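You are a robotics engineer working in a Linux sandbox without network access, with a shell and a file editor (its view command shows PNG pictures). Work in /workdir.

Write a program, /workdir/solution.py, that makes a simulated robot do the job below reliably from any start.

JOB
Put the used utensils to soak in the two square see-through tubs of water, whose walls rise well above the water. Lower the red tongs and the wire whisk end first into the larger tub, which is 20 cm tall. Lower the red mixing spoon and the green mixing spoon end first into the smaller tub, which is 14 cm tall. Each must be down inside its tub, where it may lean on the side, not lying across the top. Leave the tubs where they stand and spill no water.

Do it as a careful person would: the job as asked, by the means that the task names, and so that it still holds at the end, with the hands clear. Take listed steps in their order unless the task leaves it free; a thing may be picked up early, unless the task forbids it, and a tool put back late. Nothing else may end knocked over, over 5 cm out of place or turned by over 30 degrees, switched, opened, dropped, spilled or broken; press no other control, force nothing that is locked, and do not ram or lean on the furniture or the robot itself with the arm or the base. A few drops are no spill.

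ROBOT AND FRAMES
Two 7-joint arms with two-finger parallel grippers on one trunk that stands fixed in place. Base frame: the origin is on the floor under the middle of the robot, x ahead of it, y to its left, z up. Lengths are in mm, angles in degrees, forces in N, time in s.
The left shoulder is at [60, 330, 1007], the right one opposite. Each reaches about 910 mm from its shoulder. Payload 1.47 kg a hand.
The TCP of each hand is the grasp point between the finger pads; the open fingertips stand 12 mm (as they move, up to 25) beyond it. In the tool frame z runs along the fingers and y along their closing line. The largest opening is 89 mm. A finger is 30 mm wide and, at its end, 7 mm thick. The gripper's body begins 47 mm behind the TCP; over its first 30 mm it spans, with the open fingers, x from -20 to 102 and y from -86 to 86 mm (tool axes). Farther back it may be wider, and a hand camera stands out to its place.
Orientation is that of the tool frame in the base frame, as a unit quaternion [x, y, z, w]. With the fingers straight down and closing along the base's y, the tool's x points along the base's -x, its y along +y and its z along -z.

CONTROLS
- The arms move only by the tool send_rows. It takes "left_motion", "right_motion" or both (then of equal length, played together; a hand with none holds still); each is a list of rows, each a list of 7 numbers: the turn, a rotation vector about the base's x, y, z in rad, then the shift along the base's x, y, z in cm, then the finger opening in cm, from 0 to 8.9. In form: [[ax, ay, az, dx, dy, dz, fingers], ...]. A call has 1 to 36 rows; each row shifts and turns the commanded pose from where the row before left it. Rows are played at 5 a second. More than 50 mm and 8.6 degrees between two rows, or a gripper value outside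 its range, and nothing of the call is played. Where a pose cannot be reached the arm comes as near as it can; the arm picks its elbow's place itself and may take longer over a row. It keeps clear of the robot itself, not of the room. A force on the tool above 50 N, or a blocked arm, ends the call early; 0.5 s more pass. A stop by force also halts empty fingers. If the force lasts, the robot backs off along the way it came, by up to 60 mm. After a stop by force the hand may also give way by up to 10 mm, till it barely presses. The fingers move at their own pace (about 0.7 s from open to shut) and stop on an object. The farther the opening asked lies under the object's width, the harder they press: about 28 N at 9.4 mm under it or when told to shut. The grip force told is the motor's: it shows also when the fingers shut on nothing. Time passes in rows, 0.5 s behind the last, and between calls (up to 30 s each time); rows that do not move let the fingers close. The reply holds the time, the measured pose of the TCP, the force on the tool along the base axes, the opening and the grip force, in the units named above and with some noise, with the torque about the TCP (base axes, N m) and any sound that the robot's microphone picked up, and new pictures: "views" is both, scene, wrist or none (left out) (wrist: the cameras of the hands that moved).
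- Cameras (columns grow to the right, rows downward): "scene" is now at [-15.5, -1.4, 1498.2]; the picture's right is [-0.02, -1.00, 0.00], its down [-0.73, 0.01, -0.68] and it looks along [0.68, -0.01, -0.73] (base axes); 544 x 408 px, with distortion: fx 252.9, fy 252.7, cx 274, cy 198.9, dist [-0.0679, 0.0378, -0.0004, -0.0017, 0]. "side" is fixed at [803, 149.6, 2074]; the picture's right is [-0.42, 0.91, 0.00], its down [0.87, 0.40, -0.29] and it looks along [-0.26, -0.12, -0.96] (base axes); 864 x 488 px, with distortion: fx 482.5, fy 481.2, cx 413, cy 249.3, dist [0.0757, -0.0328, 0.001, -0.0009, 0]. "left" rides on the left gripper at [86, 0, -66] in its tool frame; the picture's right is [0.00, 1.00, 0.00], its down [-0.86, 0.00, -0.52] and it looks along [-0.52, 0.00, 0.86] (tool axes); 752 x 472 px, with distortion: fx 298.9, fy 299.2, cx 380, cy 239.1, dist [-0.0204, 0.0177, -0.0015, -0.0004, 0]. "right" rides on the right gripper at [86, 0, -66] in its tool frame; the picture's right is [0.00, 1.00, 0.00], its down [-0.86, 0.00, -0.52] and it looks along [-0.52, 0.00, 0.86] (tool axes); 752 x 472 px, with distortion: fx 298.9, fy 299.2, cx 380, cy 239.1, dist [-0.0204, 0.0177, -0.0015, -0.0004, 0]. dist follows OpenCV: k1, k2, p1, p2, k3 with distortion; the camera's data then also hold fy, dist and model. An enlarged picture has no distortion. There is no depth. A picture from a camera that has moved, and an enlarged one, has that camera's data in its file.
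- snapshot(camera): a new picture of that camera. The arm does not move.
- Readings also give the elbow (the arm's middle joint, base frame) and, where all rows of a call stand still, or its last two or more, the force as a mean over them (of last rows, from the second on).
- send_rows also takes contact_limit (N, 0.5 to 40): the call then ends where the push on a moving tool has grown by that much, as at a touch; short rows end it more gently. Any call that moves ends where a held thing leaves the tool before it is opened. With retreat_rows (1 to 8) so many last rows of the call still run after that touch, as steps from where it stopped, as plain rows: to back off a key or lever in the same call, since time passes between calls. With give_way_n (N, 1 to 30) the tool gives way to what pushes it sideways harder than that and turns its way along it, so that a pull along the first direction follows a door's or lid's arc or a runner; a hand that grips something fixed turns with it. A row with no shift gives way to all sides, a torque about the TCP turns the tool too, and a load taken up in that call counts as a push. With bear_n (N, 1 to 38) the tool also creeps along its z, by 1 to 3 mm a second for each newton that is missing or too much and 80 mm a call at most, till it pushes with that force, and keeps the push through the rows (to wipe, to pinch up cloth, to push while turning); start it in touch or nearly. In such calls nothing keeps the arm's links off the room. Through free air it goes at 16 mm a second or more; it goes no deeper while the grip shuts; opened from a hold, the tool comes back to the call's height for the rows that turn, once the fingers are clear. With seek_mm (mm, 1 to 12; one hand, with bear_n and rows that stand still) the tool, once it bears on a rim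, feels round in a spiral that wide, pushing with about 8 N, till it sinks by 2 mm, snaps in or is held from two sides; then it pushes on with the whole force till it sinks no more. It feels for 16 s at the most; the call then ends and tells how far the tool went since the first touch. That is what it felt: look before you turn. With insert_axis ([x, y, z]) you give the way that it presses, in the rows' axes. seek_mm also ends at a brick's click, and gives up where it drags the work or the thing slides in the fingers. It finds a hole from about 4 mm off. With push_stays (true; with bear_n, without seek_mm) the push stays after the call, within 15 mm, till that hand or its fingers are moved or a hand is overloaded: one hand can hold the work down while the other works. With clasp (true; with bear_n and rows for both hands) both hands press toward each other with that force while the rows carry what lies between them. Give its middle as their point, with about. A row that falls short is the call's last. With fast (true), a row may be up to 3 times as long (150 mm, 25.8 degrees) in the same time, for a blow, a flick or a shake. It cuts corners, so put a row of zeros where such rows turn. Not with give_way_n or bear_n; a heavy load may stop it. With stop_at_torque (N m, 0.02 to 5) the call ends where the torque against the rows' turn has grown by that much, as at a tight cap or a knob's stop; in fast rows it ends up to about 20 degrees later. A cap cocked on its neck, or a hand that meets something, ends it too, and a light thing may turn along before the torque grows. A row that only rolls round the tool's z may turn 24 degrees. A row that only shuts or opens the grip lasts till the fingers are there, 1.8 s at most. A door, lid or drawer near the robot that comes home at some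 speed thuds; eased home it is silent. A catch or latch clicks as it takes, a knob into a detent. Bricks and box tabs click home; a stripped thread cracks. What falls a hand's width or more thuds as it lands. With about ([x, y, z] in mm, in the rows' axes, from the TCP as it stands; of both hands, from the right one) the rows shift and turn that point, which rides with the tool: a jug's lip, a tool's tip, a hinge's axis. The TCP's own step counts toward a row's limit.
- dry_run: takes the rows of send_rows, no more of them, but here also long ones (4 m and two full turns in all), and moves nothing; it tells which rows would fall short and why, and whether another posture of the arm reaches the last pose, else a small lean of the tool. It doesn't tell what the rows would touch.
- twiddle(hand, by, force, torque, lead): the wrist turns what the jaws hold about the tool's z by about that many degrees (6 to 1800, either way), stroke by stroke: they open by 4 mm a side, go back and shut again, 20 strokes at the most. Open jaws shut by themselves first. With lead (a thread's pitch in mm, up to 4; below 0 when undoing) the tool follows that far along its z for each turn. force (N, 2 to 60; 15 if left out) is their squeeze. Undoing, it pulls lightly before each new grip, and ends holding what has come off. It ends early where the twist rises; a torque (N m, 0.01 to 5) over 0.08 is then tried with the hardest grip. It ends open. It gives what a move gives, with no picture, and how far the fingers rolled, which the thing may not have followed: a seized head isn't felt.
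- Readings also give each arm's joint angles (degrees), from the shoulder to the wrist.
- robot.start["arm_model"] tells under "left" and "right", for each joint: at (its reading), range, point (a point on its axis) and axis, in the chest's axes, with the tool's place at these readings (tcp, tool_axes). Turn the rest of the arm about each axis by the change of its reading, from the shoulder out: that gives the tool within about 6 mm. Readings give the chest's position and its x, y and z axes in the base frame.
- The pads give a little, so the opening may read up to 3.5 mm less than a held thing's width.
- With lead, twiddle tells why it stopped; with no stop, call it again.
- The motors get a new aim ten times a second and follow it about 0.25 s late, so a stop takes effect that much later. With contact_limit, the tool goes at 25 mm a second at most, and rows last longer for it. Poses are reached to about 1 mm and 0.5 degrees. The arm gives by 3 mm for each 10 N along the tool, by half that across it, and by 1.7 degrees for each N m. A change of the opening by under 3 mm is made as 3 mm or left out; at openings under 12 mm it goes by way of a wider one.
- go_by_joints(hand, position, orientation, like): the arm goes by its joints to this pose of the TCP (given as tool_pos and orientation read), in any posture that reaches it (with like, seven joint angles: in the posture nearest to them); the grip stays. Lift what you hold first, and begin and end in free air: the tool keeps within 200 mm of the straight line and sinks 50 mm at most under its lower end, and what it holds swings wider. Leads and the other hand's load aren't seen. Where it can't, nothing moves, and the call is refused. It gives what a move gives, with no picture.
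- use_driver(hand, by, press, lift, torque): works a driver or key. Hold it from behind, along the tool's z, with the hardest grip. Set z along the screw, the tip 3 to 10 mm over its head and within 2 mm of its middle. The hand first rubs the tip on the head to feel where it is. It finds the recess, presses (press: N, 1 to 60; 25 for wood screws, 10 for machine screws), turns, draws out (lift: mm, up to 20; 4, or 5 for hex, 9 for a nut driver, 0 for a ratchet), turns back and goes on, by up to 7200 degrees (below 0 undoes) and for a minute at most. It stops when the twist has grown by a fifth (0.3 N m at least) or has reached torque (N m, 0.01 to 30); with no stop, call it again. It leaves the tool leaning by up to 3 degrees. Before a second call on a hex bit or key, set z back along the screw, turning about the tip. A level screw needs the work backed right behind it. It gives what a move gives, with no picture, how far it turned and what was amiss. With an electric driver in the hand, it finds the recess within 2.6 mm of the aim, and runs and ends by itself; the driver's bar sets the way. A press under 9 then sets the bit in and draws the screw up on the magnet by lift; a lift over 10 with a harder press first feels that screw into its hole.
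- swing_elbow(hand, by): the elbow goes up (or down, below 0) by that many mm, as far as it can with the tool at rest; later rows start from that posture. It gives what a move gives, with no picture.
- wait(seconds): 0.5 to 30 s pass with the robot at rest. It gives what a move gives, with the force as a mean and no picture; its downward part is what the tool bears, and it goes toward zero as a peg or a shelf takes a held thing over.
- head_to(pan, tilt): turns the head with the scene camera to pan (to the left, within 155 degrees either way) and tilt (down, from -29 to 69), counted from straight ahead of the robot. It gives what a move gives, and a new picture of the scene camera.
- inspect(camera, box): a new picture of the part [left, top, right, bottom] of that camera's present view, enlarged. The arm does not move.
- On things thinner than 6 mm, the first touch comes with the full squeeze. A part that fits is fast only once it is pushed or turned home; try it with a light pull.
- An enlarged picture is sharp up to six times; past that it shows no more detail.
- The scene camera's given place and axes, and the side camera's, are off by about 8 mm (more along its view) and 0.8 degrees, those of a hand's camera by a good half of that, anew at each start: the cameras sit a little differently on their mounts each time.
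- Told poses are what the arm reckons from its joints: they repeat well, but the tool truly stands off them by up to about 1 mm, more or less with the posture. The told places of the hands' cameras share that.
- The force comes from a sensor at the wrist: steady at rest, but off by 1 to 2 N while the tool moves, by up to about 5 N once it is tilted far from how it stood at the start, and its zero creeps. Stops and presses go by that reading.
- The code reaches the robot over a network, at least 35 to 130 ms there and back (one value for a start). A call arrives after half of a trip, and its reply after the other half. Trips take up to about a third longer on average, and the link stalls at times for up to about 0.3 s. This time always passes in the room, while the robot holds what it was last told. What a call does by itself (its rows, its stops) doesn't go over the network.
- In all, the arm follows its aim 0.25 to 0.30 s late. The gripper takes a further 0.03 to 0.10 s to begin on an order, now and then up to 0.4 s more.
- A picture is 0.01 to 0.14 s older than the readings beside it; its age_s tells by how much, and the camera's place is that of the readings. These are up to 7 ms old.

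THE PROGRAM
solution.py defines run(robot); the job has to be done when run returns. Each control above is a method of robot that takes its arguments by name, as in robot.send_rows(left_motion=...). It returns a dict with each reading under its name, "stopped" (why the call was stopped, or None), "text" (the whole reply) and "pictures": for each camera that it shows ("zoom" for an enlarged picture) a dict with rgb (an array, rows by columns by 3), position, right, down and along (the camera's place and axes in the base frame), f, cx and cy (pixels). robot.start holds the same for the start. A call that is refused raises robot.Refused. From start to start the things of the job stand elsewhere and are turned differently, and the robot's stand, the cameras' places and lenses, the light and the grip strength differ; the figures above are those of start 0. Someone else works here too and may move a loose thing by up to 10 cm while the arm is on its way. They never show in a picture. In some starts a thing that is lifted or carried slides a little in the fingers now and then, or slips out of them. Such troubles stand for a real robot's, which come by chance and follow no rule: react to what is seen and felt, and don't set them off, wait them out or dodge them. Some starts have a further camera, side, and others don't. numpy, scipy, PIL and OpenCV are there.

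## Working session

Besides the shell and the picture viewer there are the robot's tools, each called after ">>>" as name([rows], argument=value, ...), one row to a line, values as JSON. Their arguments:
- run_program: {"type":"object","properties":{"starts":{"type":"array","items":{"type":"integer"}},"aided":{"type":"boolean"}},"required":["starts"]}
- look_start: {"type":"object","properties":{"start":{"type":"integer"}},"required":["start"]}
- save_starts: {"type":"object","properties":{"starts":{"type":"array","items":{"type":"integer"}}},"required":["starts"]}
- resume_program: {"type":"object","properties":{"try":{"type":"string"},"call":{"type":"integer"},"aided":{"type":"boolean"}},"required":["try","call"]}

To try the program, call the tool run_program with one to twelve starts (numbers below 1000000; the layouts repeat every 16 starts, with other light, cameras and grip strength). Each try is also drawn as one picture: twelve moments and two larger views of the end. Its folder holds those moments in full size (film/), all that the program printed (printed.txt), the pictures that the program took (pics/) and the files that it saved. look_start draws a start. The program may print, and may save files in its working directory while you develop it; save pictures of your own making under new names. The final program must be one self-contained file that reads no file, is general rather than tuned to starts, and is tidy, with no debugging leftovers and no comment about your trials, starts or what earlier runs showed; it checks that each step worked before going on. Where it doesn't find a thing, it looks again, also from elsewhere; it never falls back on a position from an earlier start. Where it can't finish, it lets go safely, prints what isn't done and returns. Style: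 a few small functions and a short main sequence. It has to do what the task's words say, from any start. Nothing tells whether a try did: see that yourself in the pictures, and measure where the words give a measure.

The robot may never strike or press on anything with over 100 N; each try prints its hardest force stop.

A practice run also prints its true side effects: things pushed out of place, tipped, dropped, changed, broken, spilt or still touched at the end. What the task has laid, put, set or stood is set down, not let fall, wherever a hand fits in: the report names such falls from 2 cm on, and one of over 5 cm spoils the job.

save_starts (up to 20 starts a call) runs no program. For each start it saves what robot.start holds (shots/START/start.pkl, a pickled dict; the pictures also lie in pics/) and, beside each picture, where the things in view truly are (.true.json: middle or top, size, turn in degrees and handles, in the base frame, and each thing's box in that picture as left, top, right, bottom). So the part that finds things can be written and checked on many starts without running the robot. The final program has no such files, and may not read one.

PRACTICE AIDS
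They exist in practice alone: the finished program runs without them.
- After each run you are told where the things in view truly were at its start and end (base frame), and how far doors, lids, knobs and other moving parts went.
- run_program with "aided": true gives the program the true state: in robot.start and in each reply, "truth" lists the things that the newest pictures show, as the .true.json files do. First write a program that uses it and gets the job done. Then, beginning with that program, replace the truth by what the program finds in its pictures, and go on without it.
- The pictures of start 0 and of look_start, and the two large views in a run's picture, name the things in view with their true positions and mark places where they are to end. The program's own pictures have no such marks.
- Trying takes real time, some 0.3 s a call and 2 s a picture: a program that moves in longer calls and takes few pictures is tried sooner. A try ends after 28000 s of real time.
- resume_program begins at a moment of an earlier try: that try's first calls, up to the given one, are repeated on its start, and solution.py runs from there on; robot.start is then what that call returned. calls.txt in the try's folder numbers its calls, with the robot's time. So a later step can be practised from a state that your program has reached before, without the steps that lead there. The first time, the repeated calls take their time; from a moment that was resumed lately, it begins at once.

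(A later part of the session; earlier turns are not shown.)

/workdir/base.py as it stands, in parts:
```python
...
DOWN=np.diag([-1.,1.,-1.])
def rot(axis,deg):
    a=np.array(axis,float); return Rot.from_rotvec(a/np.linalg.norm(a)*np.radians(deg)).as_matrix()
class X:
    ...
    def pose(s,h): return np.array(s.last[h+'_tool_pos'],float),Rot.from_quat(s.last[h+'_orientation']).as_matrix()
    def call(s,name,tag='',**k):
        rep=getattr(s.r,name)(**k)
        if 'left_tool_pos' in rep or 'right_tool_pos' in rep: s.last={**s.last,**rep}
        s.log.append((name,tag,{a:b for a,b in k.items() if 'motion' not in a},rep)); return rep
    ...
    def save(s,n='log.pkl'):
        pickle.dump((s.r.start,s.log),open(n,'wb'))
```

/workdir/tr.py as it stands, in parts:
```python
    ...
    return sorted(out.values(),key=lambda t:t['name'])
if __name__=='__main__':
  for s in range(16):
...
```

```bash
cd /workdir; ls -R runs/002_start0 | head -70; cut -c1-700 runs/002_start0/printed.txt | head -70; cat runs/002_start0/calls.txt | cut -c1-200
```

```text
runs/002_start0:
calls.txt
film
film.png
log.pkl
pics
printed.txt
solution.py

runs/002_start0/film:
00_0s.png
01_0s.png
02_6s.png
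03_6s.png
04_11s.png
05_11s.png
06_16s.png
07_16s.png
08_22s.png
09_22s.png
10_26s.png
11_26s.png

runs/002_start0/pics:
000_left.json
000_left.png
000_right.json
000_right.png
000_scene.json
000_scene.png
000_side.json
000_side.png
003_scene.json
003_scene.png
004_zoom.json
004_zoom.png
005_zoom.json
005_zoom.png
008_left.json
008_left.png
009_left.json
009_left.png
011_left.json
011_left.png
013_left.json
013_left.png
014_zoom.json
014_zoom.png
017_right.json
017_right.png
018_right.json
018_right.png
dict_keys(['stopped', 'text', 'time', 'left_tool_pos', 'left_orientation', 'left_force', 'left_wrist_torque', 'left_gripper_width', 'left_finger_force', 'left_joint angles', 'left_elbow', 'right_tool_pos', 'right_orientation', 'right_force', 'right_wrist_torque', 'right_gripper_width', 'right_finger_force', 'right_joint angles', 'right_elbow', 'chest position', 'chest axes', 'head pan, tilt', 'truth', 'pictures', 'arm_model'])
 left t 2.6 err [ 0.3 -0.5  0. ] 0.4 F [0.2, -0.7, 0.2] [0.08, 0.03, 0.0] w 88.8 0.1 q [63.5, -44.4, -39.9, 86.3, -33.2, 125.6, -168.5] None
time: 2.6
left_tool_pos: [330.3, 479.5, 1250.0]
left_orientation: [0.003, 1.0, -0.002, 0.0]
left_force: [0.2, -0.7, 0.2]
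left_wrist_torque: [0.08, 0.03, 0.0]
left_gripper_width: 88.8
left_finger_force: 0.1
left_joint angles: [63.5, -44.4, -39.9, 86.3, -33.2, 125.6, -168.5]
left_elbow: [11.9, 503.0, 1244.0]
right_tool_pos: [342.3, -191.7, 1279.3]
right_orientation: [0.001, 1.0, 0.0, 0.0]
right_force: [0.2, -0.3, 0.2]
right_wrist_torque: [0.03, 0.02, 0.0]
right_gripper_width: 88.8
right_finger_force: 0.1
right_joint angles: [69.7, -20.0, -28.0, 79.5, -10.5, 117.9, -141.8]
right_elbow: [63.0, -392.0, 1298.2]
left joints allow a turn about the tool's z of: [40.0, -360.0]
chest position: [-0.1, -0.1, 1007.0]
chest axes: [[1.0, -0.0001, 0.0], [0.0001, 1.0, 0.0002], [0.0, -0.0002, 1.0]]
head pan, tilt: [-0.9, 47.3]
dict_keys(['stopped', 'text', 'time', 'left_tool_pos', 'left_orientation', 'left_force', 'left_wrist_torque', 'left_gripper_width', 'left_finger_force', 'left_joint angles', 'left_elbow', 'right_tool_pos', 'right_orientation', 'right_force', 'right_wrist_torque', 'right_gripper_width', 'right_finger_force', 'right_joint angles', 'right_elbow', "left joints allow a turn about the tool's z of", 'chest position', 'chest axes', 'head pan, tilt', 'truth', 'pictures'])
 right t 4.9 err [0.  0.2 0. ] 0.2 F [-0.1, -0.2, 0.4] [0.04, -0.01, 0.0] w 88.8 0.0 q [71.0, -48.7, -38.8, 85.4, -37.4, 129.4, -162.9] None
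time: 6.1
left_tool_pos: [329.4, 479.8, 1249.6]
left_orientation: [0.002, 1.0, 0.0, 0.0]
left_force: [0.1, 0.2, 0.0]
left_wrist_torque: [-0.03, 0.02, 0.0]
left_gripper_width: 88.8
left_finger_force: 0.1
left_joint angles: [63.2, -44.5, -39.6, 86.5, -33.3, 125.6, -168.4]
left_elbow: [10.0, 502.9, 1244.0]
right_tool_pos: [330.0, -479.5, 1250.1]
right_orientation: [0.0, 1.0, 0.0, 0.0]
right_force: [-0.4, 0.0, 0.2]
right_wrist_torque: [0.0, -0.05, 0.0]
right_gripper_width: 88.8
right_finger_force: 0.0
right_joint angles: [70.9, -48.6, -38.7, 85.5, -37.4, 129.5, -162.9]
right_elbow: [27.9, -523.0, 1232.1]
chest position: [-0.1, 0.1, 1007.0]
chest axes: [[1.0, 0.0, 0.0], [0.0, 1.0, 0.0], [0.0, 0.0, 1.0]]
head pan, tilt: [0.0, 45.0]
[{'name': 'tongs', 'centre': [579.0, 345.0, 875.0], 'size': [269.0, 45.0, 30.0], 'yaw': -99.0, 'tilt': 0, 'foot_top_z': [860.0, 890.0], 'handles': [[569.0, 378.0, 875.0]]}, {'name': 'whisk', 'centre': [818.0, 303.0, 888.0], 'size': [292.0, 64.0, 55.0], 'yaw': -97.0, 'tilt': 0, 'foot_top_z': [860.0, 915.0]}, {'name': 'mixing spoon', 'centre': [614.0, -317.0, 869.0], 'size': [260.0, 45.0, 17.0], 'yaw': 6.0, 'tilt': 0, 'foot_top_z': [860.0, 877.0]}, {'name': 'mixing spoon', 'centre': [506.0, -435.0, 868.0], 'size': [260.0, 45.0, 17.0], 'yaw': 12.0, 'tilt': 1, 'foot_top_z': [858.0, 878.0]}]
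2.97 times; it has an f, cx and cy of its own
{'position': array([-1.3200e+01,  1.0000e-01,  1.5017e+03]), 'right': array([ 6.e-04, -1.e+00,  0.e+00]), 'down': array([-7.068e-01, -4.000e-04, -7.074e-01]), 'along': array([ 7.074e-01,  4.000e-04, -7.068e-01]), 'f': 751.0, 'cx': 222.1, 'cy': 300.1, 'age_s': 0.092, 'rgb': (410, 544, 3)}
{'position': array([-1.3200e+01,  1.0000e-01,  1.5017e+03]), 'right': array([ 6.e-04, -1.e+00,  0.e+00]), 'down': array([-7.068e-01, -4.000e-04, -7.074e-01]), 'along': array([ 7.074e-01,  4.000e-04, -7.068e-01]), 'f': 1028.8, 'cx': 349.7, 'cy': 241.3, 'age_s': 0.099, 'rgb': (410, 544, 3)}
{'stopped': None, 'text': 'left hand would fall short: row 1 (row 1: joint 7 at its end (1 is at the shoulder); short by 283.0 mm and 0.0 degrees; no clear posture reaches the last pose from here)', 'left hand would fall short': 'row 1 (row 1: joint 7 at its end (1 is at the shoulder); short by 283.0 mm and 0.0 degrees; no clear posture reaches the last pose from here)', 'truth': [{'name': 'tongs', 'centre': [579.0, 345.0, 875.0], 'size': [269.0, 45.0, 30.0], 'yaw': -99.0, 'tilt': 0, 'foot_top_z': [860.0, 890.0], 'handles': [[569.0, 378.0, 875.0]]}, {'name': 'whisk', 'centre': [818.0, 303.0, 888.0], 'size': [292.0, 64.0, 55.0], 'yaw': -97.0, 'tilt': 0, 'foot_top_z': [860.0, 915.0]}, {'name':
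{'stopped': None, 'text': 'every row is in reach', 'every row is in reach': '', 'truth': [{'name': 'tongs', 'centre': [579.0, 345.0, 875.0], 'size': [269.0, 45.0, 30.0], 'yaw': -99.0, 'tilt': 0, 'foot_top_z': [860.0, 890.0], 'handles': [[569.0, 378.0, 875.0]]}, {'name': 'whisk', 'centre': [818.0, 303.0, 888.0], 'size': [292.0, 64.0, 55.0], 'yaw': -97.0, 'tilt': 0, 'foot_top_z': [860.0, 915.0]}, {'name': 'mixing spoon', 'centre': [614.0, -317.0, 869.0], 'size': [260.0, 45.0, 17.0], 'yaw': 6.0, 'tilt': 0, 'foot_top_z': [860.0, 877.0]}, {'name': 'mixing spoon', 'centre': [506.0, -435.0, 868.0], 'size': [260.0, 45.0, 17.0], 'yaw': 12.0, 'tilt': 1, 'foot_top_z': [858.0, 878.0]}], 'pictures': {}}
 left t 9.5 err [-25.   89.8   4.3] 6.8 F [-0.2, -0.3, 0.1] [0.04, -0.01, -0.02] w 88.8 0.1 q [32.8, 36.1, -52.1, 20.5, 47.0, 152.6, -159.9] None
 left t 11.1 err [-0.6  0.3  0.7] 0.4 F [0.0, -0.5, -0.4] [0.05, 0.0, 0.0] w 88.8 0.1 q [81.6, 23.2, -72.8, 55.9, 24.7, 115.0, -159.0] None
 left t 16.3 err [ 0.4  0.  -0.6] 0.3 F [-0.1, -0.1, -0.1] [0.02, -0.01, 0.0] w 88.8 0.0 q [-51.5, 7.7, 56.0, 89.8, -6.4, 85.6, -175.3] None
 left t 18.5 err [0.  0.8 0.9] 0.2 F [-0.6, -0.2, -0.3] [0.04, -0.09, -0.01] w 88.8 0.0 q [-19.5, 45.2, 45.2, 46.0, -30.7, 97.4, -168.4] None
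{'position': array([ 613.4,  330.9, 1117.4]), 'right': array([-0.0017,  1.    ,  0.0019]), 'down': array([8.545e-01, 4.000e-04, 5.195e-01]), 'along': array([ 0.5194,  0.0024, -0.8545]), 'f': 637.6, 'cx': 386.3, 'cy': 254.5, 'age_s': 0.087, 'rgb': (472, 752, 3)}
 left t 21.9 err [ 0.5 -1.  -0.1] 0.3 F [0.1, 0.1, -0.1] [-0.01, 0.02, 0.0] w 88.8 0.0 q [-100.2, 17.1, 119.9, 75.0, -16.3, 112.9, -165.5] None
 right t 24.2 err [ 0.   0.3 -0.3] 0.3 F [-0.1, 0.4, 0.8] [-0.06, -0.01, 0.0] w 88.8 0.1 q [111.1, -40.0, -80.9, 86.4, -39.9, 98.8, -154.1] None
 right t 26.0 err [-23.9 -43.2 -27. ] 0.4 F [-0.2, -0.2, 0.5] [0.03, -0.02, 0.01] w 88.8 0.0 q [175.0, -45.6, -110.9, 25.2, -51.7, 121.4, -157.4] None
1 2.6 s send_rows
2 4.9 s send_rows
3 6.1 s head_to
4 6.2 s inspect
5 6.4 s inspect
6 6.5 s dry_run
7 6.6 s dry_run
8 9.5 s send_rows
9 11.1 s send_rows
10 16.3 s send_rows
11 18.5 s send_rows
12 18.7 s inspect
13 21.9 s send_rows
14 24.2 s send_rows
15 26.0 s send_rows
```

```bash
cd /workdir; cat > mont.py <<'E'
import cv2,sys,numpy as np
def mont(files,out,cols=2,w=752):
    ims=[]
    for f in files:
        im=cv2.imread(f) if isinstance(f,str) else f
        im=cv2.resize(im,(w,int(im.shape[0]*w/im.shape[1])),interpolation=cv2.INTER_AREA if w<im.shape[1] else cv2.INTER_CUBIC)
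        if isinstance(f,str): cv2.putText(im,f.split('/')[-1],(5,15),0,.5,(0,255,255),1)
        ims.append(im)
    rows=[]
    for i in range(0,len(ims),cols):
        r=ims[i:i+cols]; h=max(a.shape[0] for a in r)
        r=[np.pad(a,((0,h-a.shape[0]),(0,0),(0,0))) for a in r]
        while len(r)<cols: r.append(np.zeros((h,w,3),np.uint8))
        rows.append(np.hstack(r))
    cv2.imwrite(out,np.vstack(rows))
if __name__=='__main__':
    mont(sys.argv[4:],sys.argv[1],int(sys.argv[2]),int(sys.argv[3]))
E
P=runs/002_start0/pics; python3 mont.py my/a.png 2 752 $P/004_zoom.png $P/005_zoom.png $P/008_left.png $P/009_left.png $P/011_left.png $P/014_zoom.png $P/017_right.png $P/018_right.png
```

```text
(no output)
```

View /workdir/my/a.png

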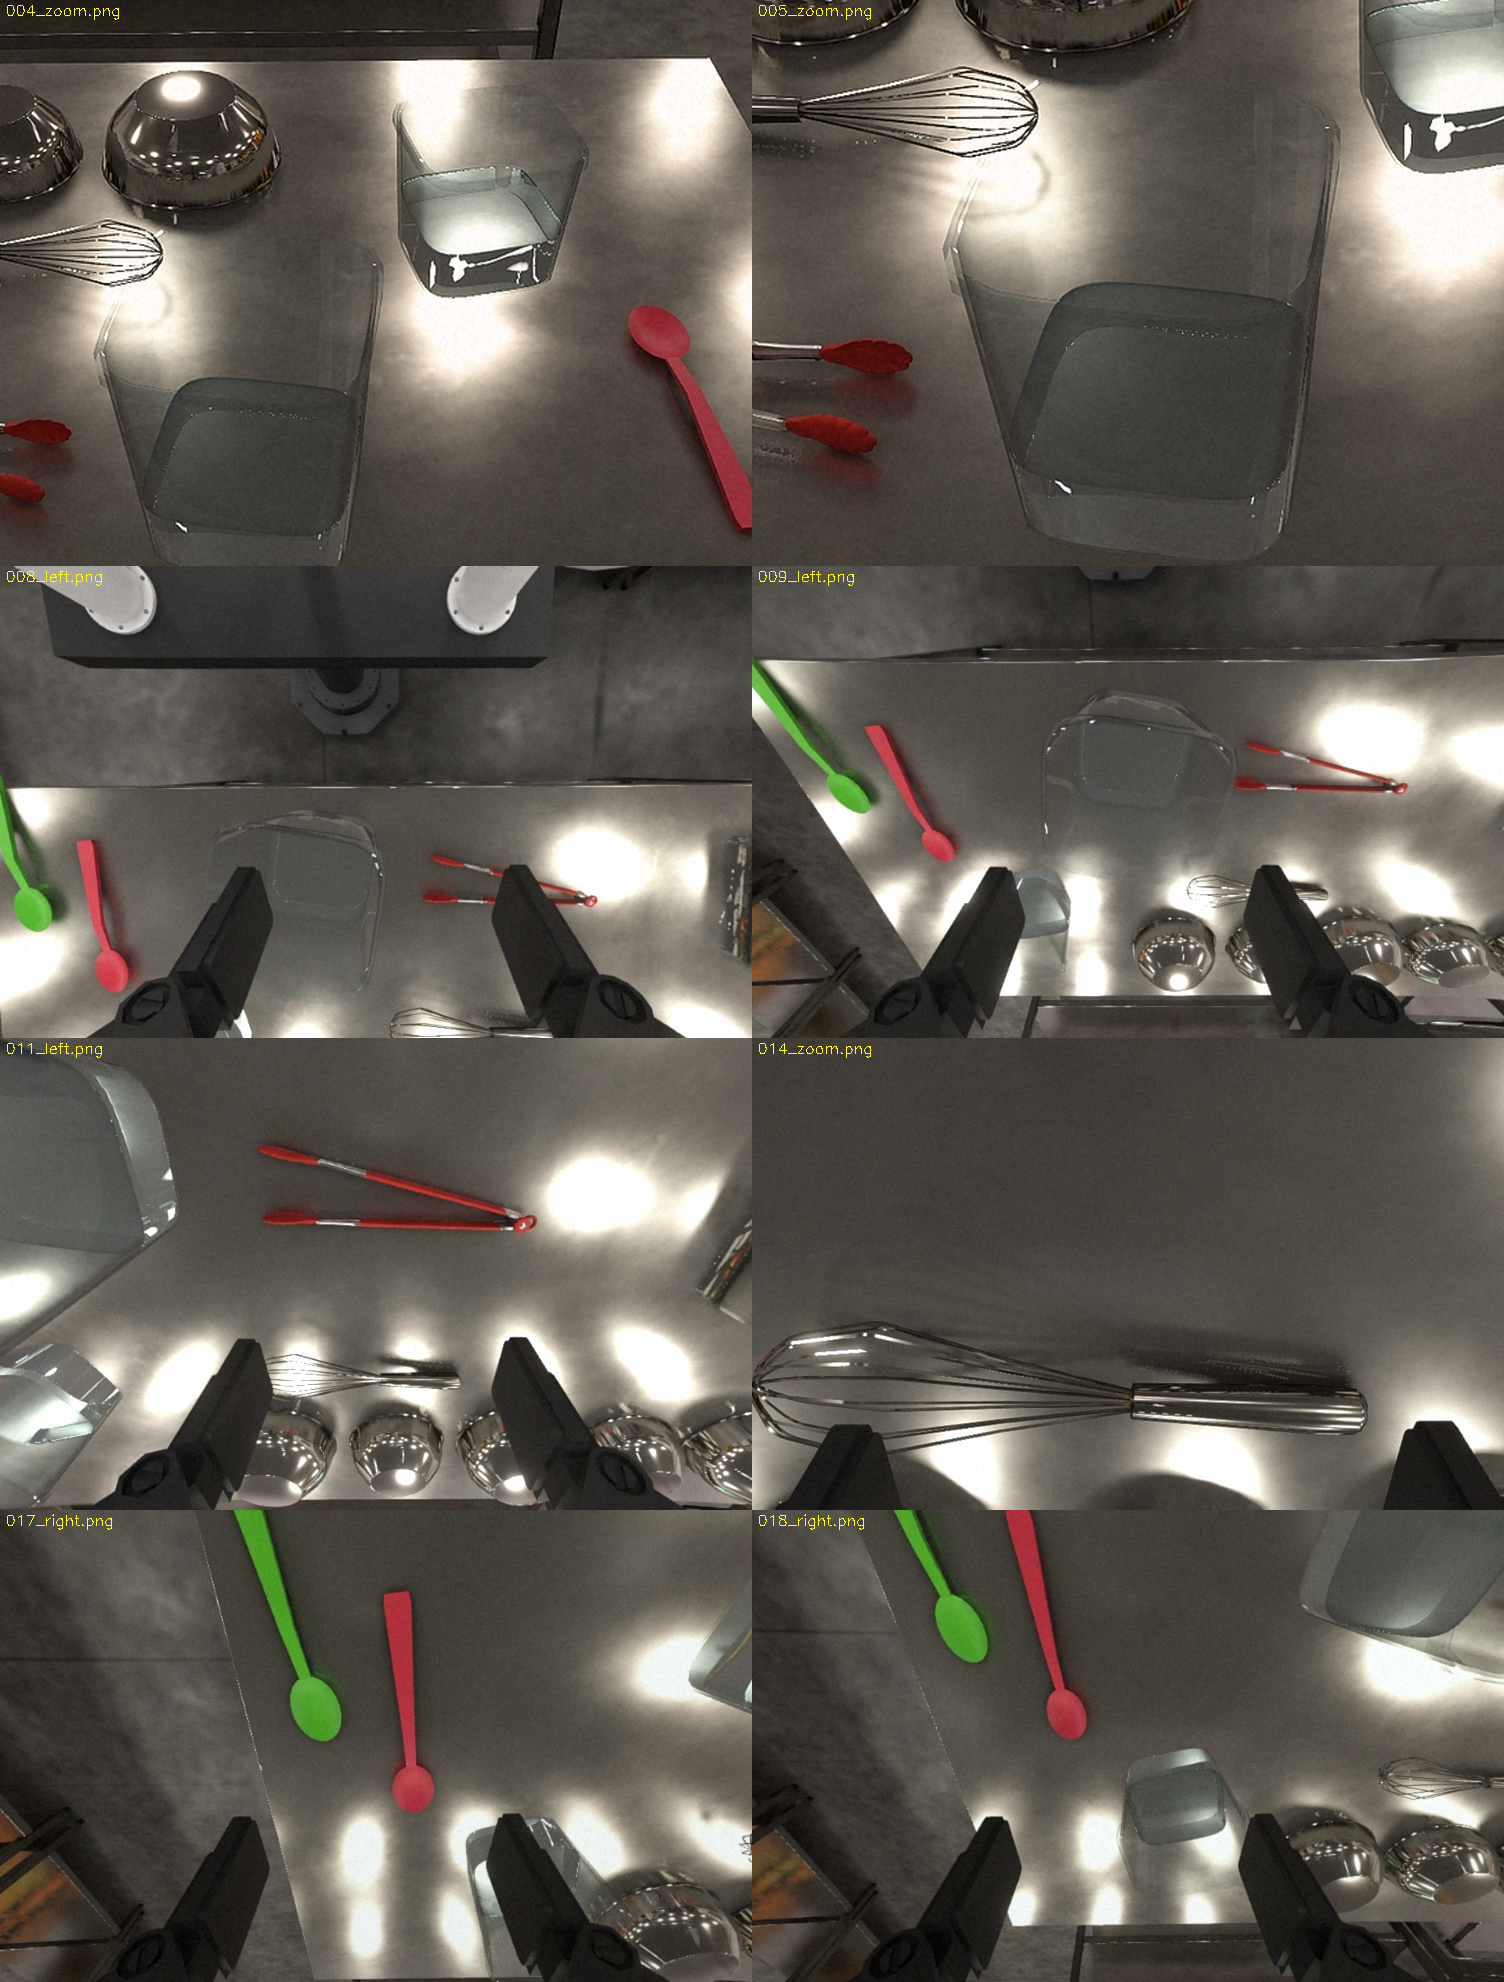

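```bash
cd /workdir; cat > kin.py <<'E'
class Kin:
    def __init__(s,start,h):
        m=start['arm_model'][h]; C=np.array(start['chest axes']).T; c=np.array(start['chest position'])
        s.at=np.radians(m['at']); s.ax=np.array(m['axis'])@C.T; s.ax/=np.linalg.norm(s.ax,axis=1)[:,None]
        s.pt=np.array(m['point'])@C.T+c; s.lim=np.radians(m['range'])
        s.tcp=C@m['tcp']+c; s.R=Rot.from_matrix(C@np.array(m['tool_axes']).T).as_matrix()
        s.K=np.array([np.cross(np.eye(3),a) for a in s.ax])
    def fk(s,q):
        q=np.atleast_2d(q); n=len(q); R=np.tile(np.eye(3),(n,1,1)); t=np.zeros((n,3)); P=[];A=[]
        for j in range(7):
            P.append(R@s.pt[j]+t); A.append(R@s.ax[j])
            d=(q[:,j]-s.at[j])[:,None,None]
            R=R@(np.eye(3)+np.sin(d)*s.K[j]+(1-np.cos(d))*(s.K[j]@s.K[j])); t=P[-1]-R@s.pt[j]
        return R@s.tcp+t,R@s.R,np.stack(P,1),np.stack(A,1)
    def ik(s,p,R,q,it=60,pull=0.1,rest=None):
        q=np.atleast_2d(q).copy(); lo,hi=s.lim.T; mid=(lo+hi)/2; half=(hi-lo)/2
        for i in range(it):
            pp,RR,P,A=s.fk(q)
            e=np.concatenate([(p-pp)/300,Rot.from_matrix(R@RR.transpose(0,2,1)).as_rotvec()],1)
            J=np.concatenate([np.cross(A,pp[:,None]-P)/300,A],2).transpose(0,2,1)
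            Ji=J.transpose(0,2,1)@np.linalg.inv(J@J.transpose(0,2,1)+1e-3*np.eye(6))
            n=-((q-mid)/half)**9*3
            n[:,2]-=q[:,2]*.5
            n*=pull*(i<it-8)
            dq=(Ji@(e-(J@n[...,None])[...,0])[...,None])[...,0]+n
            q=np.clip(q+dq*np.minimum(1,.4/np.abs(dq).max(1,keepdims=True).clip(1e-9)),lo+.1,hi-.1)
        return q,np.linalg.norm(e,axis=1)
    def solve(s,p,R,near=None):
        seeds=np.radians([[a,0,b,70,c,70,d] for a in(-30,30) for b in(0,) for c in(-60,0,60) for d in(-130,0,130)])
        q,e=s.ik(np.array(p,float),R,seeds)
        cost=e*1000+np.abs(q[:,[2,4]]).sum(1)+(0 if near is None else np.abs(q-near).sum(1)*.3)+2*(q[:,5]<0)
        i=cost.argmin(); return q[i],e[i]
E
cat >> base.py <<'E'
    def q(s,h): return np.radians(s.last[h+'_joint angles'])
    def joints(s,h,p,R,q=None,tag=''):
        k=Kin(s.r.start,h)
        if q is None: q,e=k.solve(p,R,s.q(h))
        t0=s.last['time']; q0=s.q(h)
        try: rep=s.call('go_by_joints',tag,hand=h,position=[float(v) for v in p],orientation=[float(v) for v in Rot.from_matrix(R).as_quat()],like=[float(v) for v in np.degrees(q)])
        except s.r.Refused as ex:
            print('REFUSED',tag,p,np.degrees(q).round(),ex); return None
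        p1,R1=s.pose(h)
        print(tag,h,'dt %.1f'%(rep['time']-t0),'maxdq %.0f'%np.degrees(np.abs(q-q0).max()),'err',np.round(p1-p,1),round(np.degrees(Rot.from_matrix(R@R1.T).magnitude()),1),'F',rep[h+'_force'],rep[h+'_wrist_torque'],'want',np.degrees(q).round(),'dq',np.degrees(s.q(h)-q).round(1),rep['stopped'])
        return rep
def campose(c,target,up):
    """tool pose putting the hand camera at c looking at target, picture-down along -up"""
    c=np.array(c,float); a=np.array(target,float)-c; a/=np.linalg.norm(a); d=-np.array(up,float); d-=a*(d@a); d/=np.linalg.norm(d); r=np.cross(d,a)
    Rc=np.array([[0,1,0],[-.856,0,-.517],[-.517,0,.856]]).T
    R=Rot.from_matrix(np.array([r,d,a]).T@Rc.T).as_matrix()
    return c-R@[86,0,-66],R
E
cat base.py kin.py > lib.py; python3 -c "
from lib import *
np.set_printoptions(suppress=True,precision=2,linewidth=200)
st,log=pickle.load(open('runs/002_start0/log.pkl','rb'))
for h in ['left','right']:
  k=Kin(st,h)
  p,R,P,A=k.fk(np.zeros(7)); print(p,R,P,A)
  for n,t,a,r in log:
    if h+'_tool_pos' in r:
        p,R,P,A=k.fk(np.radians(r[h+'_joint angles'])); print(p[0]-r[h+'_tool_pos'],np.degrees((Rot.from_matrix(R[0])*Rot.from_quat(r[h+'_orientation']).inv()).magnitude()))
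t=time.time();q,e=k.solve([600,-200,1100],DOWN);print(np.degrees(q),e,time.time()-t)
"
cat lib.py > solution.py; cat >> solution.py <<'E'
def run(robot):
    x=X(robot)
    UP=rot([0,0,1],180)@DOWN
    r=x.joints('left',[400,520,1250],UP); print(r['text'])
    x.joints('right',[400,-520,1250],UP)
    x.call('head_to',pan=0,tilt=45)
    def look(h,c,t,up,tag,zoom=None):
        p,R=campose(c,t,up)
        if x.joints(h,p,R,tag=tag):
            x.call('snapshot',tag,camera=h)
            if zoom: x.call('inspect',tag,camera=h,box=zoom)
    look('left',[520,50,1380],[520,50,860],[1,0,0],'tubtop',[255,160,505,317])
    look('left',[520,50,1380],[520,50,860],[0,-1,0],'tubtop',[255,160,505,317])
    look('left',[580,345,1200],[580,345,860],[1,0,0],'tongs',[215,135,545,342])
    look('left',[420,345,1100],[590,345,860],[0,0,1],'tongs',[190,120,570,358])
    look('left',[560,330,1050],[818,303,880],[0,0,1],'whisk',[190,120,570,358])
    look('left',[800,303,1200],[818,303,860],[1,0,0],'whisk',[215,135,545,342])
    x.joints('left',[400,520,1250],UP)
    look('right',[600,-340,1200],[600,-340,860],[0,-1,0],'spoon',[215,135,545,342])
    look('right',[600,-580,1100],[600,-320,860],[0,0,1],'spoon',[215,135,545,342])
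    look('right',[600,-600,1000],[600,-320,860],[0,0,1],'spoon',[215,135,545,342])
    look('right',[780,-170,1300],[836,-152,860],[1,0,0],'small',[255,160,505,317])
    x.joints('right',[400,-520,1250],UP)
    x.save()
E
```

```text
[[ -41.01  330.21 1889.36]] [[[-1. -0. -0.]
  [ 0. -1. -0.]
  [-0. -0.  1.]]] [[[  59.9   330.1  1007.  ]
  [  59.9   330.1  1007.  ]
  [  59.9   330.14 1299.98]
  [ 112.45  330.12 1300.02]
  [  34.98  330.06 1642.52]
  [  34.98  330.06 1642.52]
  [ -40.99  330.15 1739.56]]] [[[ 0.  0. -1.]
  [-0.  1.  0.]
  [-0.  0. -1.]
  [ 0.  1.  0.]
  [-0. -0. -1.]
  [-0.  1. -0.]
  [ 0.  0. -1.]]]
[-0.12  0.32 -0.45] 0.10851308737829468
[-0.37  0.12  0.28] 0.13675211981117188
[-0.37  0.32  0.18] 0.13675211981117188
[ 0.06  0.04 -0.04] 0.1214514381562054
[ 0.03  0.07 -0.18] 0.06550241193591716
[-0.19  0.16 -0.07] 0.04614368540077951
[-0.07  0.55  0.21] 0.06033331472791469
[ 0.03  0.64 -0.12] 0.16656595046241748
[0.02 0.24 0.2 ] 0.04279263461464655
[-0.03  0.4  -0.28] 0.11801809493937375
[[ -41.2  -329.8  1889.22]] [[[-1. -0. -0.]
  [ 0. -1. -0.]
  [-0. -0.  1.]]] [[[  59.9  -329.9  1007.  ]
  [  59.9  -329.9  1007.  ]
  [  59.87 -329.92 1299.98]
  [ 112.43 -329.89 1300.01]
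  [  34.88 -329.9  1642.42]
  [  34.88 -329.9  1642.42]
  [ -41.18 -329.83 1739.42]]] [[[ 0.  0.  1.]
  [-0.  1.  0.]
  [-0. -0.  1.]
  [ 0.  1. -0.]
  [-0. -0.  1.]
  [ 0.  1. -0.]
  [-0. -0.  1.]]]
[-0.59  1.08 -0.19] 0.11210432838667878
[ 0.25 -0.05 -0.17] 0.09441423454233254
[-0.43  0.14 -0.3 ] 0.054765077925121294
[-0.33  0.14 -0.3 ] 0.054765077925121294
[-0.31  0.07  0.09] 0.0908993242321481
[-0.43  0.14 -0.3 ] 0.054765077925121294
[-0.43  0.14 -0.3 ] 0.054765077925121294
[-0.33  0.14 -0.3 ] 0.054765077925121294
[-0.01  0.08 -0.01] 0.0697240180193492
[-0.18 -0.09 -0.32] 0.1359987502291641
[   0.81   17.7    16.48   73.2    -4.94   89.79 -163.43] 9.277906278038043e-16 0.01964712142944336
```

>>> run_program(starts=[0], aided=true)

```text
start 0: the program ran to its end; ended at 49 s after 35 calls; force stops 0; side effects: none; picture: runs/003_start0/film.png
truly, at the start (base frame, mm): tongs middle [579.0, 345.0, 875.0], turned -99.0 degrees; whisk middle [818.0, 303.0, 888.0], turned -97.0 degrees; mixing spoon middle [614.0, -317.0, 869.0], turned 6.0 degrees; mixing spoon middle [506.0, -435.0, 868.0], turned 12.0 degrees; clear tub middle [516.0, 52.0, 960.0], turned -9.0 degrees
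truly, at the end (base frame, mm): tongs middle [579.0, 345.0, 875.0], turned -99.0 degrees; whisk middle [818.0, 303.0, 888.0], turned -97.0 degrees; mixing spoon middle [616.0, -306.0, 869.0], turned 14.0 degrees; tub top [843.0, -140.0, 864.0], turned -165.0 degrees; mixing spoon middle [506.0, -435.0, 868.0], turned 12.0 degrees
5, 118.0, -141.9]
right_elbow: [63.0, -392.0, 1298.2]
chest position: [-0.1, 0.1, 1007.0]
chest axes: [[1.0, 0.0001, 0.0], [-0.0001, 1.0, 0.0], [0.0, 0.0, 1.0]]
head pan, tilt: [-0.9, 47.3]
 right dt 3.1 maxdq 113 err [ 0.1 -0.1  0. ] 0.2 F [-0.2, 0.0, 0.5] [0.0, -0.03, 0.0] want [-29.  -6.  -0.  76.  -0. 111. -29.] dq [ 2.3  0.1 -1.9 -0.  -0.4  0.1  0.4] None
tubtop left dt 2.3 maxdq 71 err [-0.4 -0.4  0.3] 0.4 F [-0.2, 0.0, -0.4] [0.0, -0.05, 0.0] want [ 44.  -6.  -1.  82. -21.  81.  42.] dq [-2.3  0.4  2.2 -0.5  0.2  0.4 -0. ] None
tubtop left dt 3.3 maxdq 111 err [ 0.5 -0.3 -0.4] 0.3 F [0.2, -0.3, 0.0] [0.04, 0.03, -0.02] want [ 13.  10.  -0.  60.  31. 101. -69.] dq [ 0.5 -0.  -0.5 -0.  -0.2  0.  -0.2] None
tongs left dt 2.5 maxdq 70 err [-0.4 -0.3 -0. ] 0.1 F [0.2, 0.2, 0.0] [-0.02, 0.04, -0.01] want [ -2. -22.  -0. 129.   1.  42.  -3.] dq [-0.2 -0.   0.1  0.1 -0.1 -0.   0.1] None
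tongs left dt 4.0 maxdq 139 err [ 0.2 -0.4  0.3] 0.2 F [0.0, 0.1, 0.0] [0.0, 0.01, 0.0] want [ -25.  -47.   34.  165.  140.   15. -119.] dq [-0.7 -0.4  0.9  0.2 -0.2  0.3  0.6] None
whisk left dt 5.1 maxdq 149 err [ 0.  0. -0.] 0.2 F [0.3, 0.0, 0.0] [0.0, 0.01, 0.0] want [ -2.  32.  -2. 141. -10. -82.   2.] dq [ 56.4  33.8 -67.4  -1.5   8.8  -4.8  56.7] None
whisk left dt 3.7 maxdq 129 err [-0.9  0.2  0.4] 0.1 F [0.1, -0.1, 0.0] [0.01, 0.02, 0.01] want [ 4. 21. -2. 82. -1. 43.  3.] dq [ 0.4 -0.2 -0.5  0.3  0.2 -0.1 -0. ] None
 left dt 2.6 maxdq 68 err [-0.2  0.1  0.4] 0.2 F [0.2, -0.1, 0.0] [0.01, 0.04, 0.0] want [-29.  -6.  -0.  76.  -0. 111. -29.] dq [ 1.1  0.  -1.2 -0.   0.   0.   0.1] None
spoon right dt 3.5 maxdq 135 err [0.5 0.3 0.4] 0.3 F [-0.1, 0.0, 0.1] [0.01, -0.01, 0.01] want [ 17.  18.   0.  76. -30.  95. 106.] dq [-1.6  0.2  2.1 -0.3 -0.7  0.5  0.1] None
spoon right dt 5.4 maxdq 219 err [-0.3 -0.4  0.4] 0.1 F [0.4, 0.0, -0.1] [0.01, 0.01, 0.05] want [ -44.   69.    3.   31.   64.  128. -113.] dq [-1.8 -0.   6.8  0.5 -5.5 -1.6  0.8] None
spoon right dt 2.7 maxdq 32 err [-0.9  1.1  0.7] 0.1 F [0.1, 0.0, 0.2] [-0.02, -0.01, 0.0] want [ -50.   90.   42.   22.   40.  125. -107.] dq [ -5.7   5.8  37.4   4.8 -33.6  -5.1   7.5] None
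small right dt 3.4 maxdq 118 err [-0.1 -0.2  0. ] 0.3 F [-0.3, -0.1, 0.5] [0.01, 0.02, 0.0] want [16. 23. -0. 66. -9. 54. 19.] dq [-0.4 -0.1  0.6  0.2 -0.6 -0.2  0.4] None
 right dt 3.0 maxdq 57 err [0.7 0.6 0.3] 0.2 F [-0.1, -0.1, 0.1] [0.01, -0.01, 0.0] want [-29.  -6.   0.  76.   0. 111. -29.] dq [ 1.  -0.  -0.5 -0.  -0.2 -0.1  0.4] None
```

```bash
cd /workdir; P=runs/003_start0/pics; ls $P | grep png | tr '\n' ' '; head -12 runs/003_start0/printed.txt | cut -c1-300; Z=($(ls $P/*zoom.png)); python3 mont.py my/a.png 2 752 ${Z[0]} ${Z[2]} ${Z[3]} ${Z[4]} ${Z[5]} ${Z[6]} ${Z[7]} ${Z[8]} ${Z[9]}
```

```text
000_left.png 000_right.png 000_scene.png 000_side.png 004_scene.png 006_left.png 007_zoom.png 010_left.png 011_zoom.png 013_left.png 014_zoom.png 017_left.png 018_zoom.png 021_left.png 022_zoom.png 024_left.png 025_zoom.png 029_right.png 030_zoom.png 033_right.png 034_zoom.png 036_right.png 037_zoom.png 040_right.png 041_zoom.png  left dt 3.1 maxdq 109 err [-0.1  0.7  0.3] 0.1 F [0.1, 0.0, 0.2] [0.01, 0.01, 0.0] want [-29.  -6.   0.  76.   0. 111. -29.] dq [ 7.5  0.  -6.6 -0.  -0.9 -0.1  0.7] None
time: 3.1
left_tool_pos: [399.9, 520.7, 1250.3]
left_orientation: [1.0, 0.0, 0.0, -0.001]
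left_force: [0.1, 0.0, 0.2]
left_wrist_torque: [0.01, 0.01, 0.0]
left_gripper_width: 88.8
left_finger_force: 0.1
left_joint angles: [-21.8, -6.3, -6.5, 75.7, -0.9, 110.5, -28.5]
left_elbow: [75.9, 343.0, 1304.0]
right_tool_pos: [342.2, -191.3, 1279.4]
right_orientation: [0.0, 1.0, 0.0, 0.0]
```

View /workdir/my/a.png

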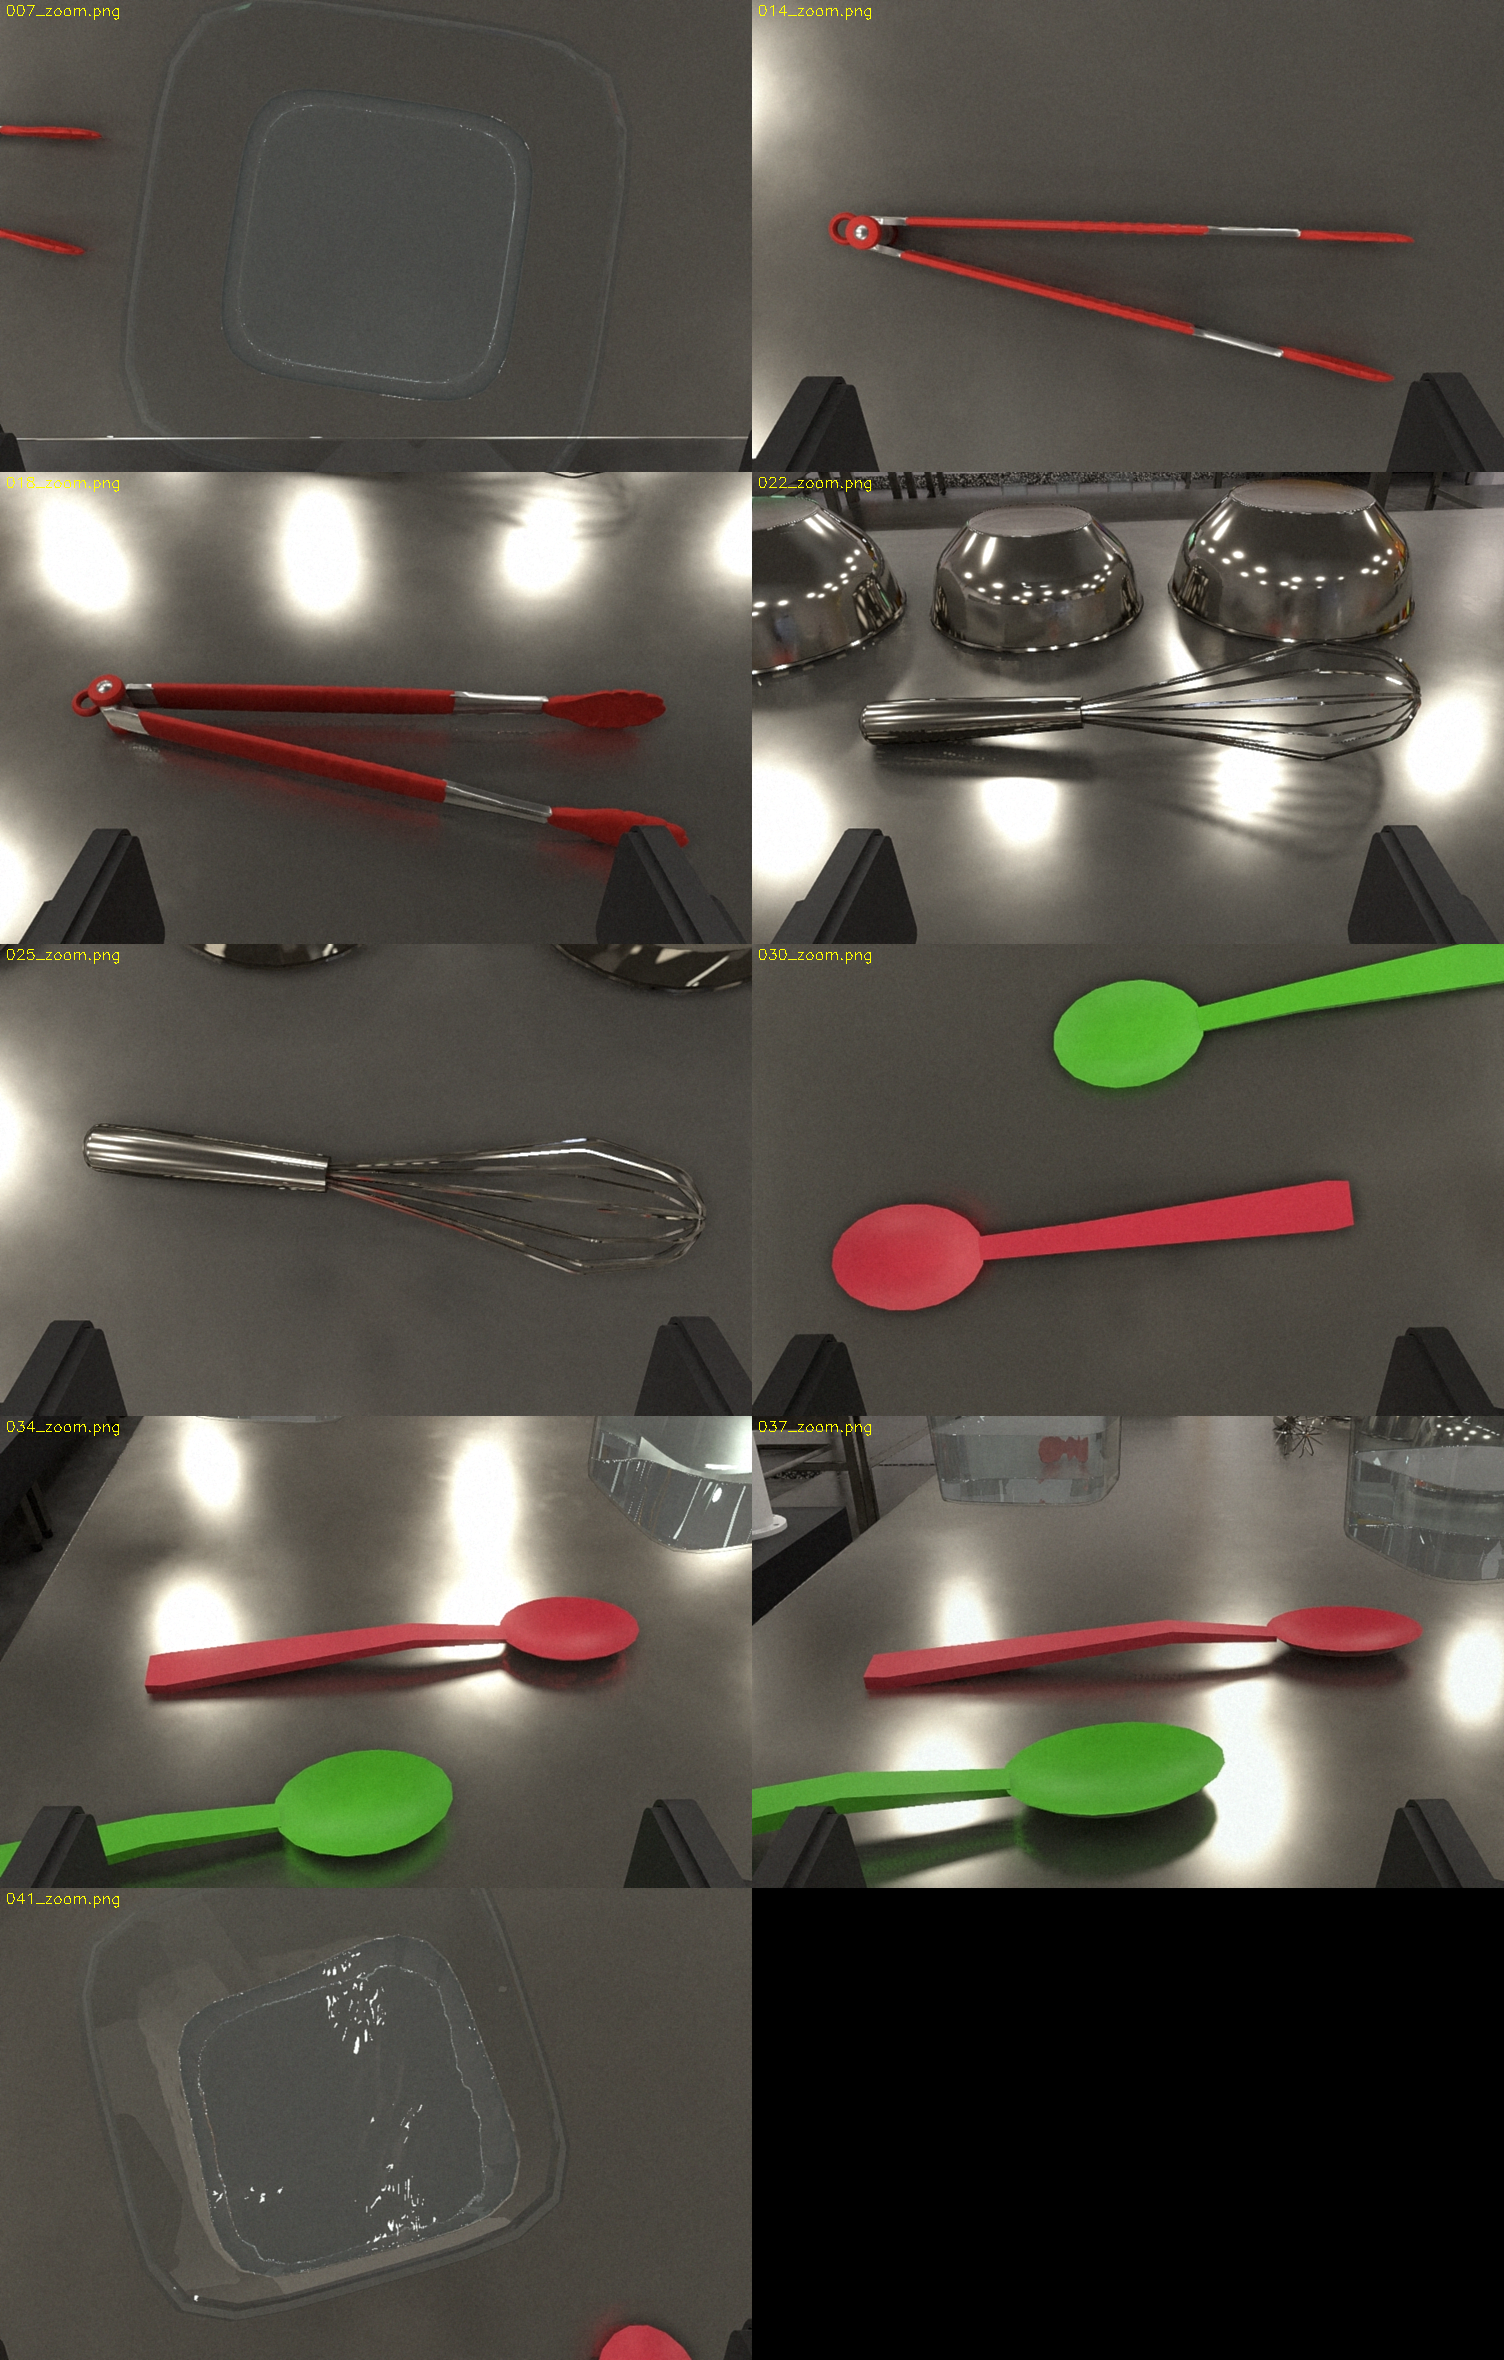

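```bash
cd /workdir; cat > camu.py <<'E'
import numpy as np,json,cv2
np.set_printoptions(suppress=True,precision=1,linewidth=200)
def load(f):
    c=json.load(open(f.replace('.png','.json'))); c={k:(np.array(v) if isinstance(v,list) else v) for k,v in c.items()}; c['rgb']=cv2.imread(f)[:,:,::-1].copy(); return c
def KD(c): return np.array([[c['f'],0,c['cx']],[0,c.get('fy',c['f']),c['cy']],[0,0,1.]]),np.array(c.get('dist',np.zeros(5)),float)
def axes(c): return np.array([c['right'],c['down'],c['along']])
def proj(c,P):
    P=np.asarray(P,float); q=(P-c['position'])@axes(c).T; K,D=KD(c)
    x,y=q[...,0]/q[...,2],q[...,1]/q[...,2]; r=x*x+y*y; s=1+D[0]*r+D[1]*r*r
    return np.stack([(x*s+2*D[2]*x*y+D[3]*(r+2*x*x))*K[0,0]+K[0,2],(y*s+2*D[3]*x*y+D[2]*(r+2*y*y))*K[1,1]+K[1,2]],-1)
def ray(c,uv):
    K,D=KD(c); n=cv2.undistortPoints(np.array(uv,float).reshape(-1,1,2),K,D)[:,0]; return np.c_[n,np.ones(len(n))]@axes(c)
def onz(c,uv,z):
    d=ray(c,uv); return c['position']+d*((z-c['position'][2])/d[:,2])[:,None]
def tri(obs):
    A=np.zeros((3,3));b=np.zeros(3)
    for c,uv in obs:
        d=ray(c,[uv])[0]; d/=np.linalg.norm(d); M=np.eye(3)-np.outer(d,d); A+=M; b+=M@c['position']
    return np.linalg.solve(A,b)
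E
python3 -c "
from camu import *
P='runs/003_start0/pics/'
L=lambda n:load(P+n+'_zoom.png')
a,b,c=L('030'),L('034'),L('037')
print('spoon end',tri([(a,(602,280)),(b,(149,240)),(c,(120,239))]),tri([(a,(597,237)),(b,(146,270)),(c,(113,262))]))
print('spoon tip',tri([(a,(81,320)),(b,(638,214)),(c,(669,214))]))
print('neck',tri([(a,(231,304)),(b,(503,216)),(c,(520,214))]))
print('top',onz(a,[(602,280),(597,237),(580,237),(584,285),(231,292),(231,316),(150,260),(165,366),(81,320)],870))
a,b=L('014'),L('018')
print('hinge',tri([(a,(110,233)),(b,(104,215))]),'tip',tri([(a,(661,239)),(b,(665,237))]))
print(onz(a,[(77,228),(110,233),(661,239),(640,378),(155,221),(455,230),(548,233),(149,254),(441,331),(531,353),(110,216),(110,250),(300,218),(300,228)],880))
a,b=L('025'),L('022')
print('whisk end',tri([(a,(83,204)),(b,(108,252))]),'neck',tri([(a,(329,230)),(b,(330,241))]),'tip',tri([(a,(705,277)),(b,(668,226))]))
print(onz(a,[(100,180),(96,227),(330,213),(326,247)],873),onz(a,[(592,194),(582,329)],888))
a=L('007')
w=[(250,150),(224,300),(340,93),(470,110),(529,180),(510,340),(420,399),(290,381)]
for z in (900,910,920): print(z,(onz(a,w,z)[:,:2]-[516,52])@np.array([[np.cos(-.157),-np.sin(-.157)],[np.sin(-.157),np.cos(-.157)]]))
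w=[(152,130),(121,370),(135,422),(170,57),(200,17),(500,27),(572,41),(612,78),(628,128),(610,320)]
print((onz(a,w,1060)[:,:2]-[516,52])@np.array([[np.cos(-.157),-np.sin(-.157)],[np.sin(-.157),np.cos(-.157)]]))
"
python3 mont.py my/a.png 2 900 runs/003_start0/pics/036_right.png runs/003_start0/pics/021_left.png runs/003_start0/film/06*.png runs/003_start0/film/09*.png
```

```text
spoon end [ 481.8 -319.6  859.3] [ 485.3 -341.3  859. ]
spoon tip [ 743.9 -298.3  861.4]
neck [ 668.4 -307.   866.1]
top [[ 488.6 -319.5  870. ]
 [ 491.1 -340.6  870. ]
 [ 499.5 -340.5  870. ]
 [ 497.4 -317.   870. ]
 [ 670.1 -313.   870. ]
 [ 670.  -301.3  870. ]
 [ 709.7 -328.5  870. ]
 [ 702.1 -276.7  870. ]
 [ 743.2 -299.   870. ]]
hinge [581.4 467.9 888.8] tip [578.6 208.9 875. ]
[[583.8 486.8 880. ]
 [581.5 471.2 880. ]
 [578.5 210.5 880. ]
 [512.9 220.5 880. ]
 [587.1 449.9 880. ]
 [582.8 307.9 880. ]
 [581.4 263.9 880. ]
 [571.5 452.7 880. ]
 [535.1 314.5 880. ]
 [524.7 272.  880. ]
 [589.5 471.2 880. ]
 [573.4 471.2 880. ]
 [588.5 381.2 880. ]
 [583.8 381.2 880. ]]
whisk end [832.8 446.3 869.4] neck [819.8 326.1 876.8] tip [798.1 152.9 888.9]
[[844.2 437.  873. ]
 [821.3 438.4 873. ]
 [828.3 325.2 873. ]
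 [811.8 327.  873. ]] [[836.  202.9 888. ]
 [773.9 208.4 888. ]]
900 [[ 38.1  72.4]
 [-43.6  73.5]
 [ 75.9  29.6]
 [ 77.9 -40.7]
 [ 45.8 -77.9]
 [-40.6 -81.5]
 [-79.5 -38.8]
 [-81.   31.7]]
910 [[ 37.4  70.9]
 [-42.6  72. ]
 [ 74.4  28.9]
 [ 76.4 -39.9]
 [ 45.  -76.3]
 [-39.6 -79.8]
 [-77.7 -38. ]
 [-79.2  31. ]]
920 [[ 36.7  69.3]
 [-41.6  70.4]
 [ 72.9  28.2]
 [ 74.8 -39.1]
 [ 44.1 -74.8]
 [-38.7 -78.2]
 [-76.  -37.3]
 [-77.4  30.3]]
[[ 28.4  83.3]
 [-58.2  80.8]
 [-75.8  72.9]
 [ 55.2  81. ]
 [ 71.   72.7]
 [ 84.4 -33.8]
 [ 83.5 -60. ]
 [ 72.7 -76.2]
 [ 56.  -84.7]
 [-12.8 -89.3]]
```

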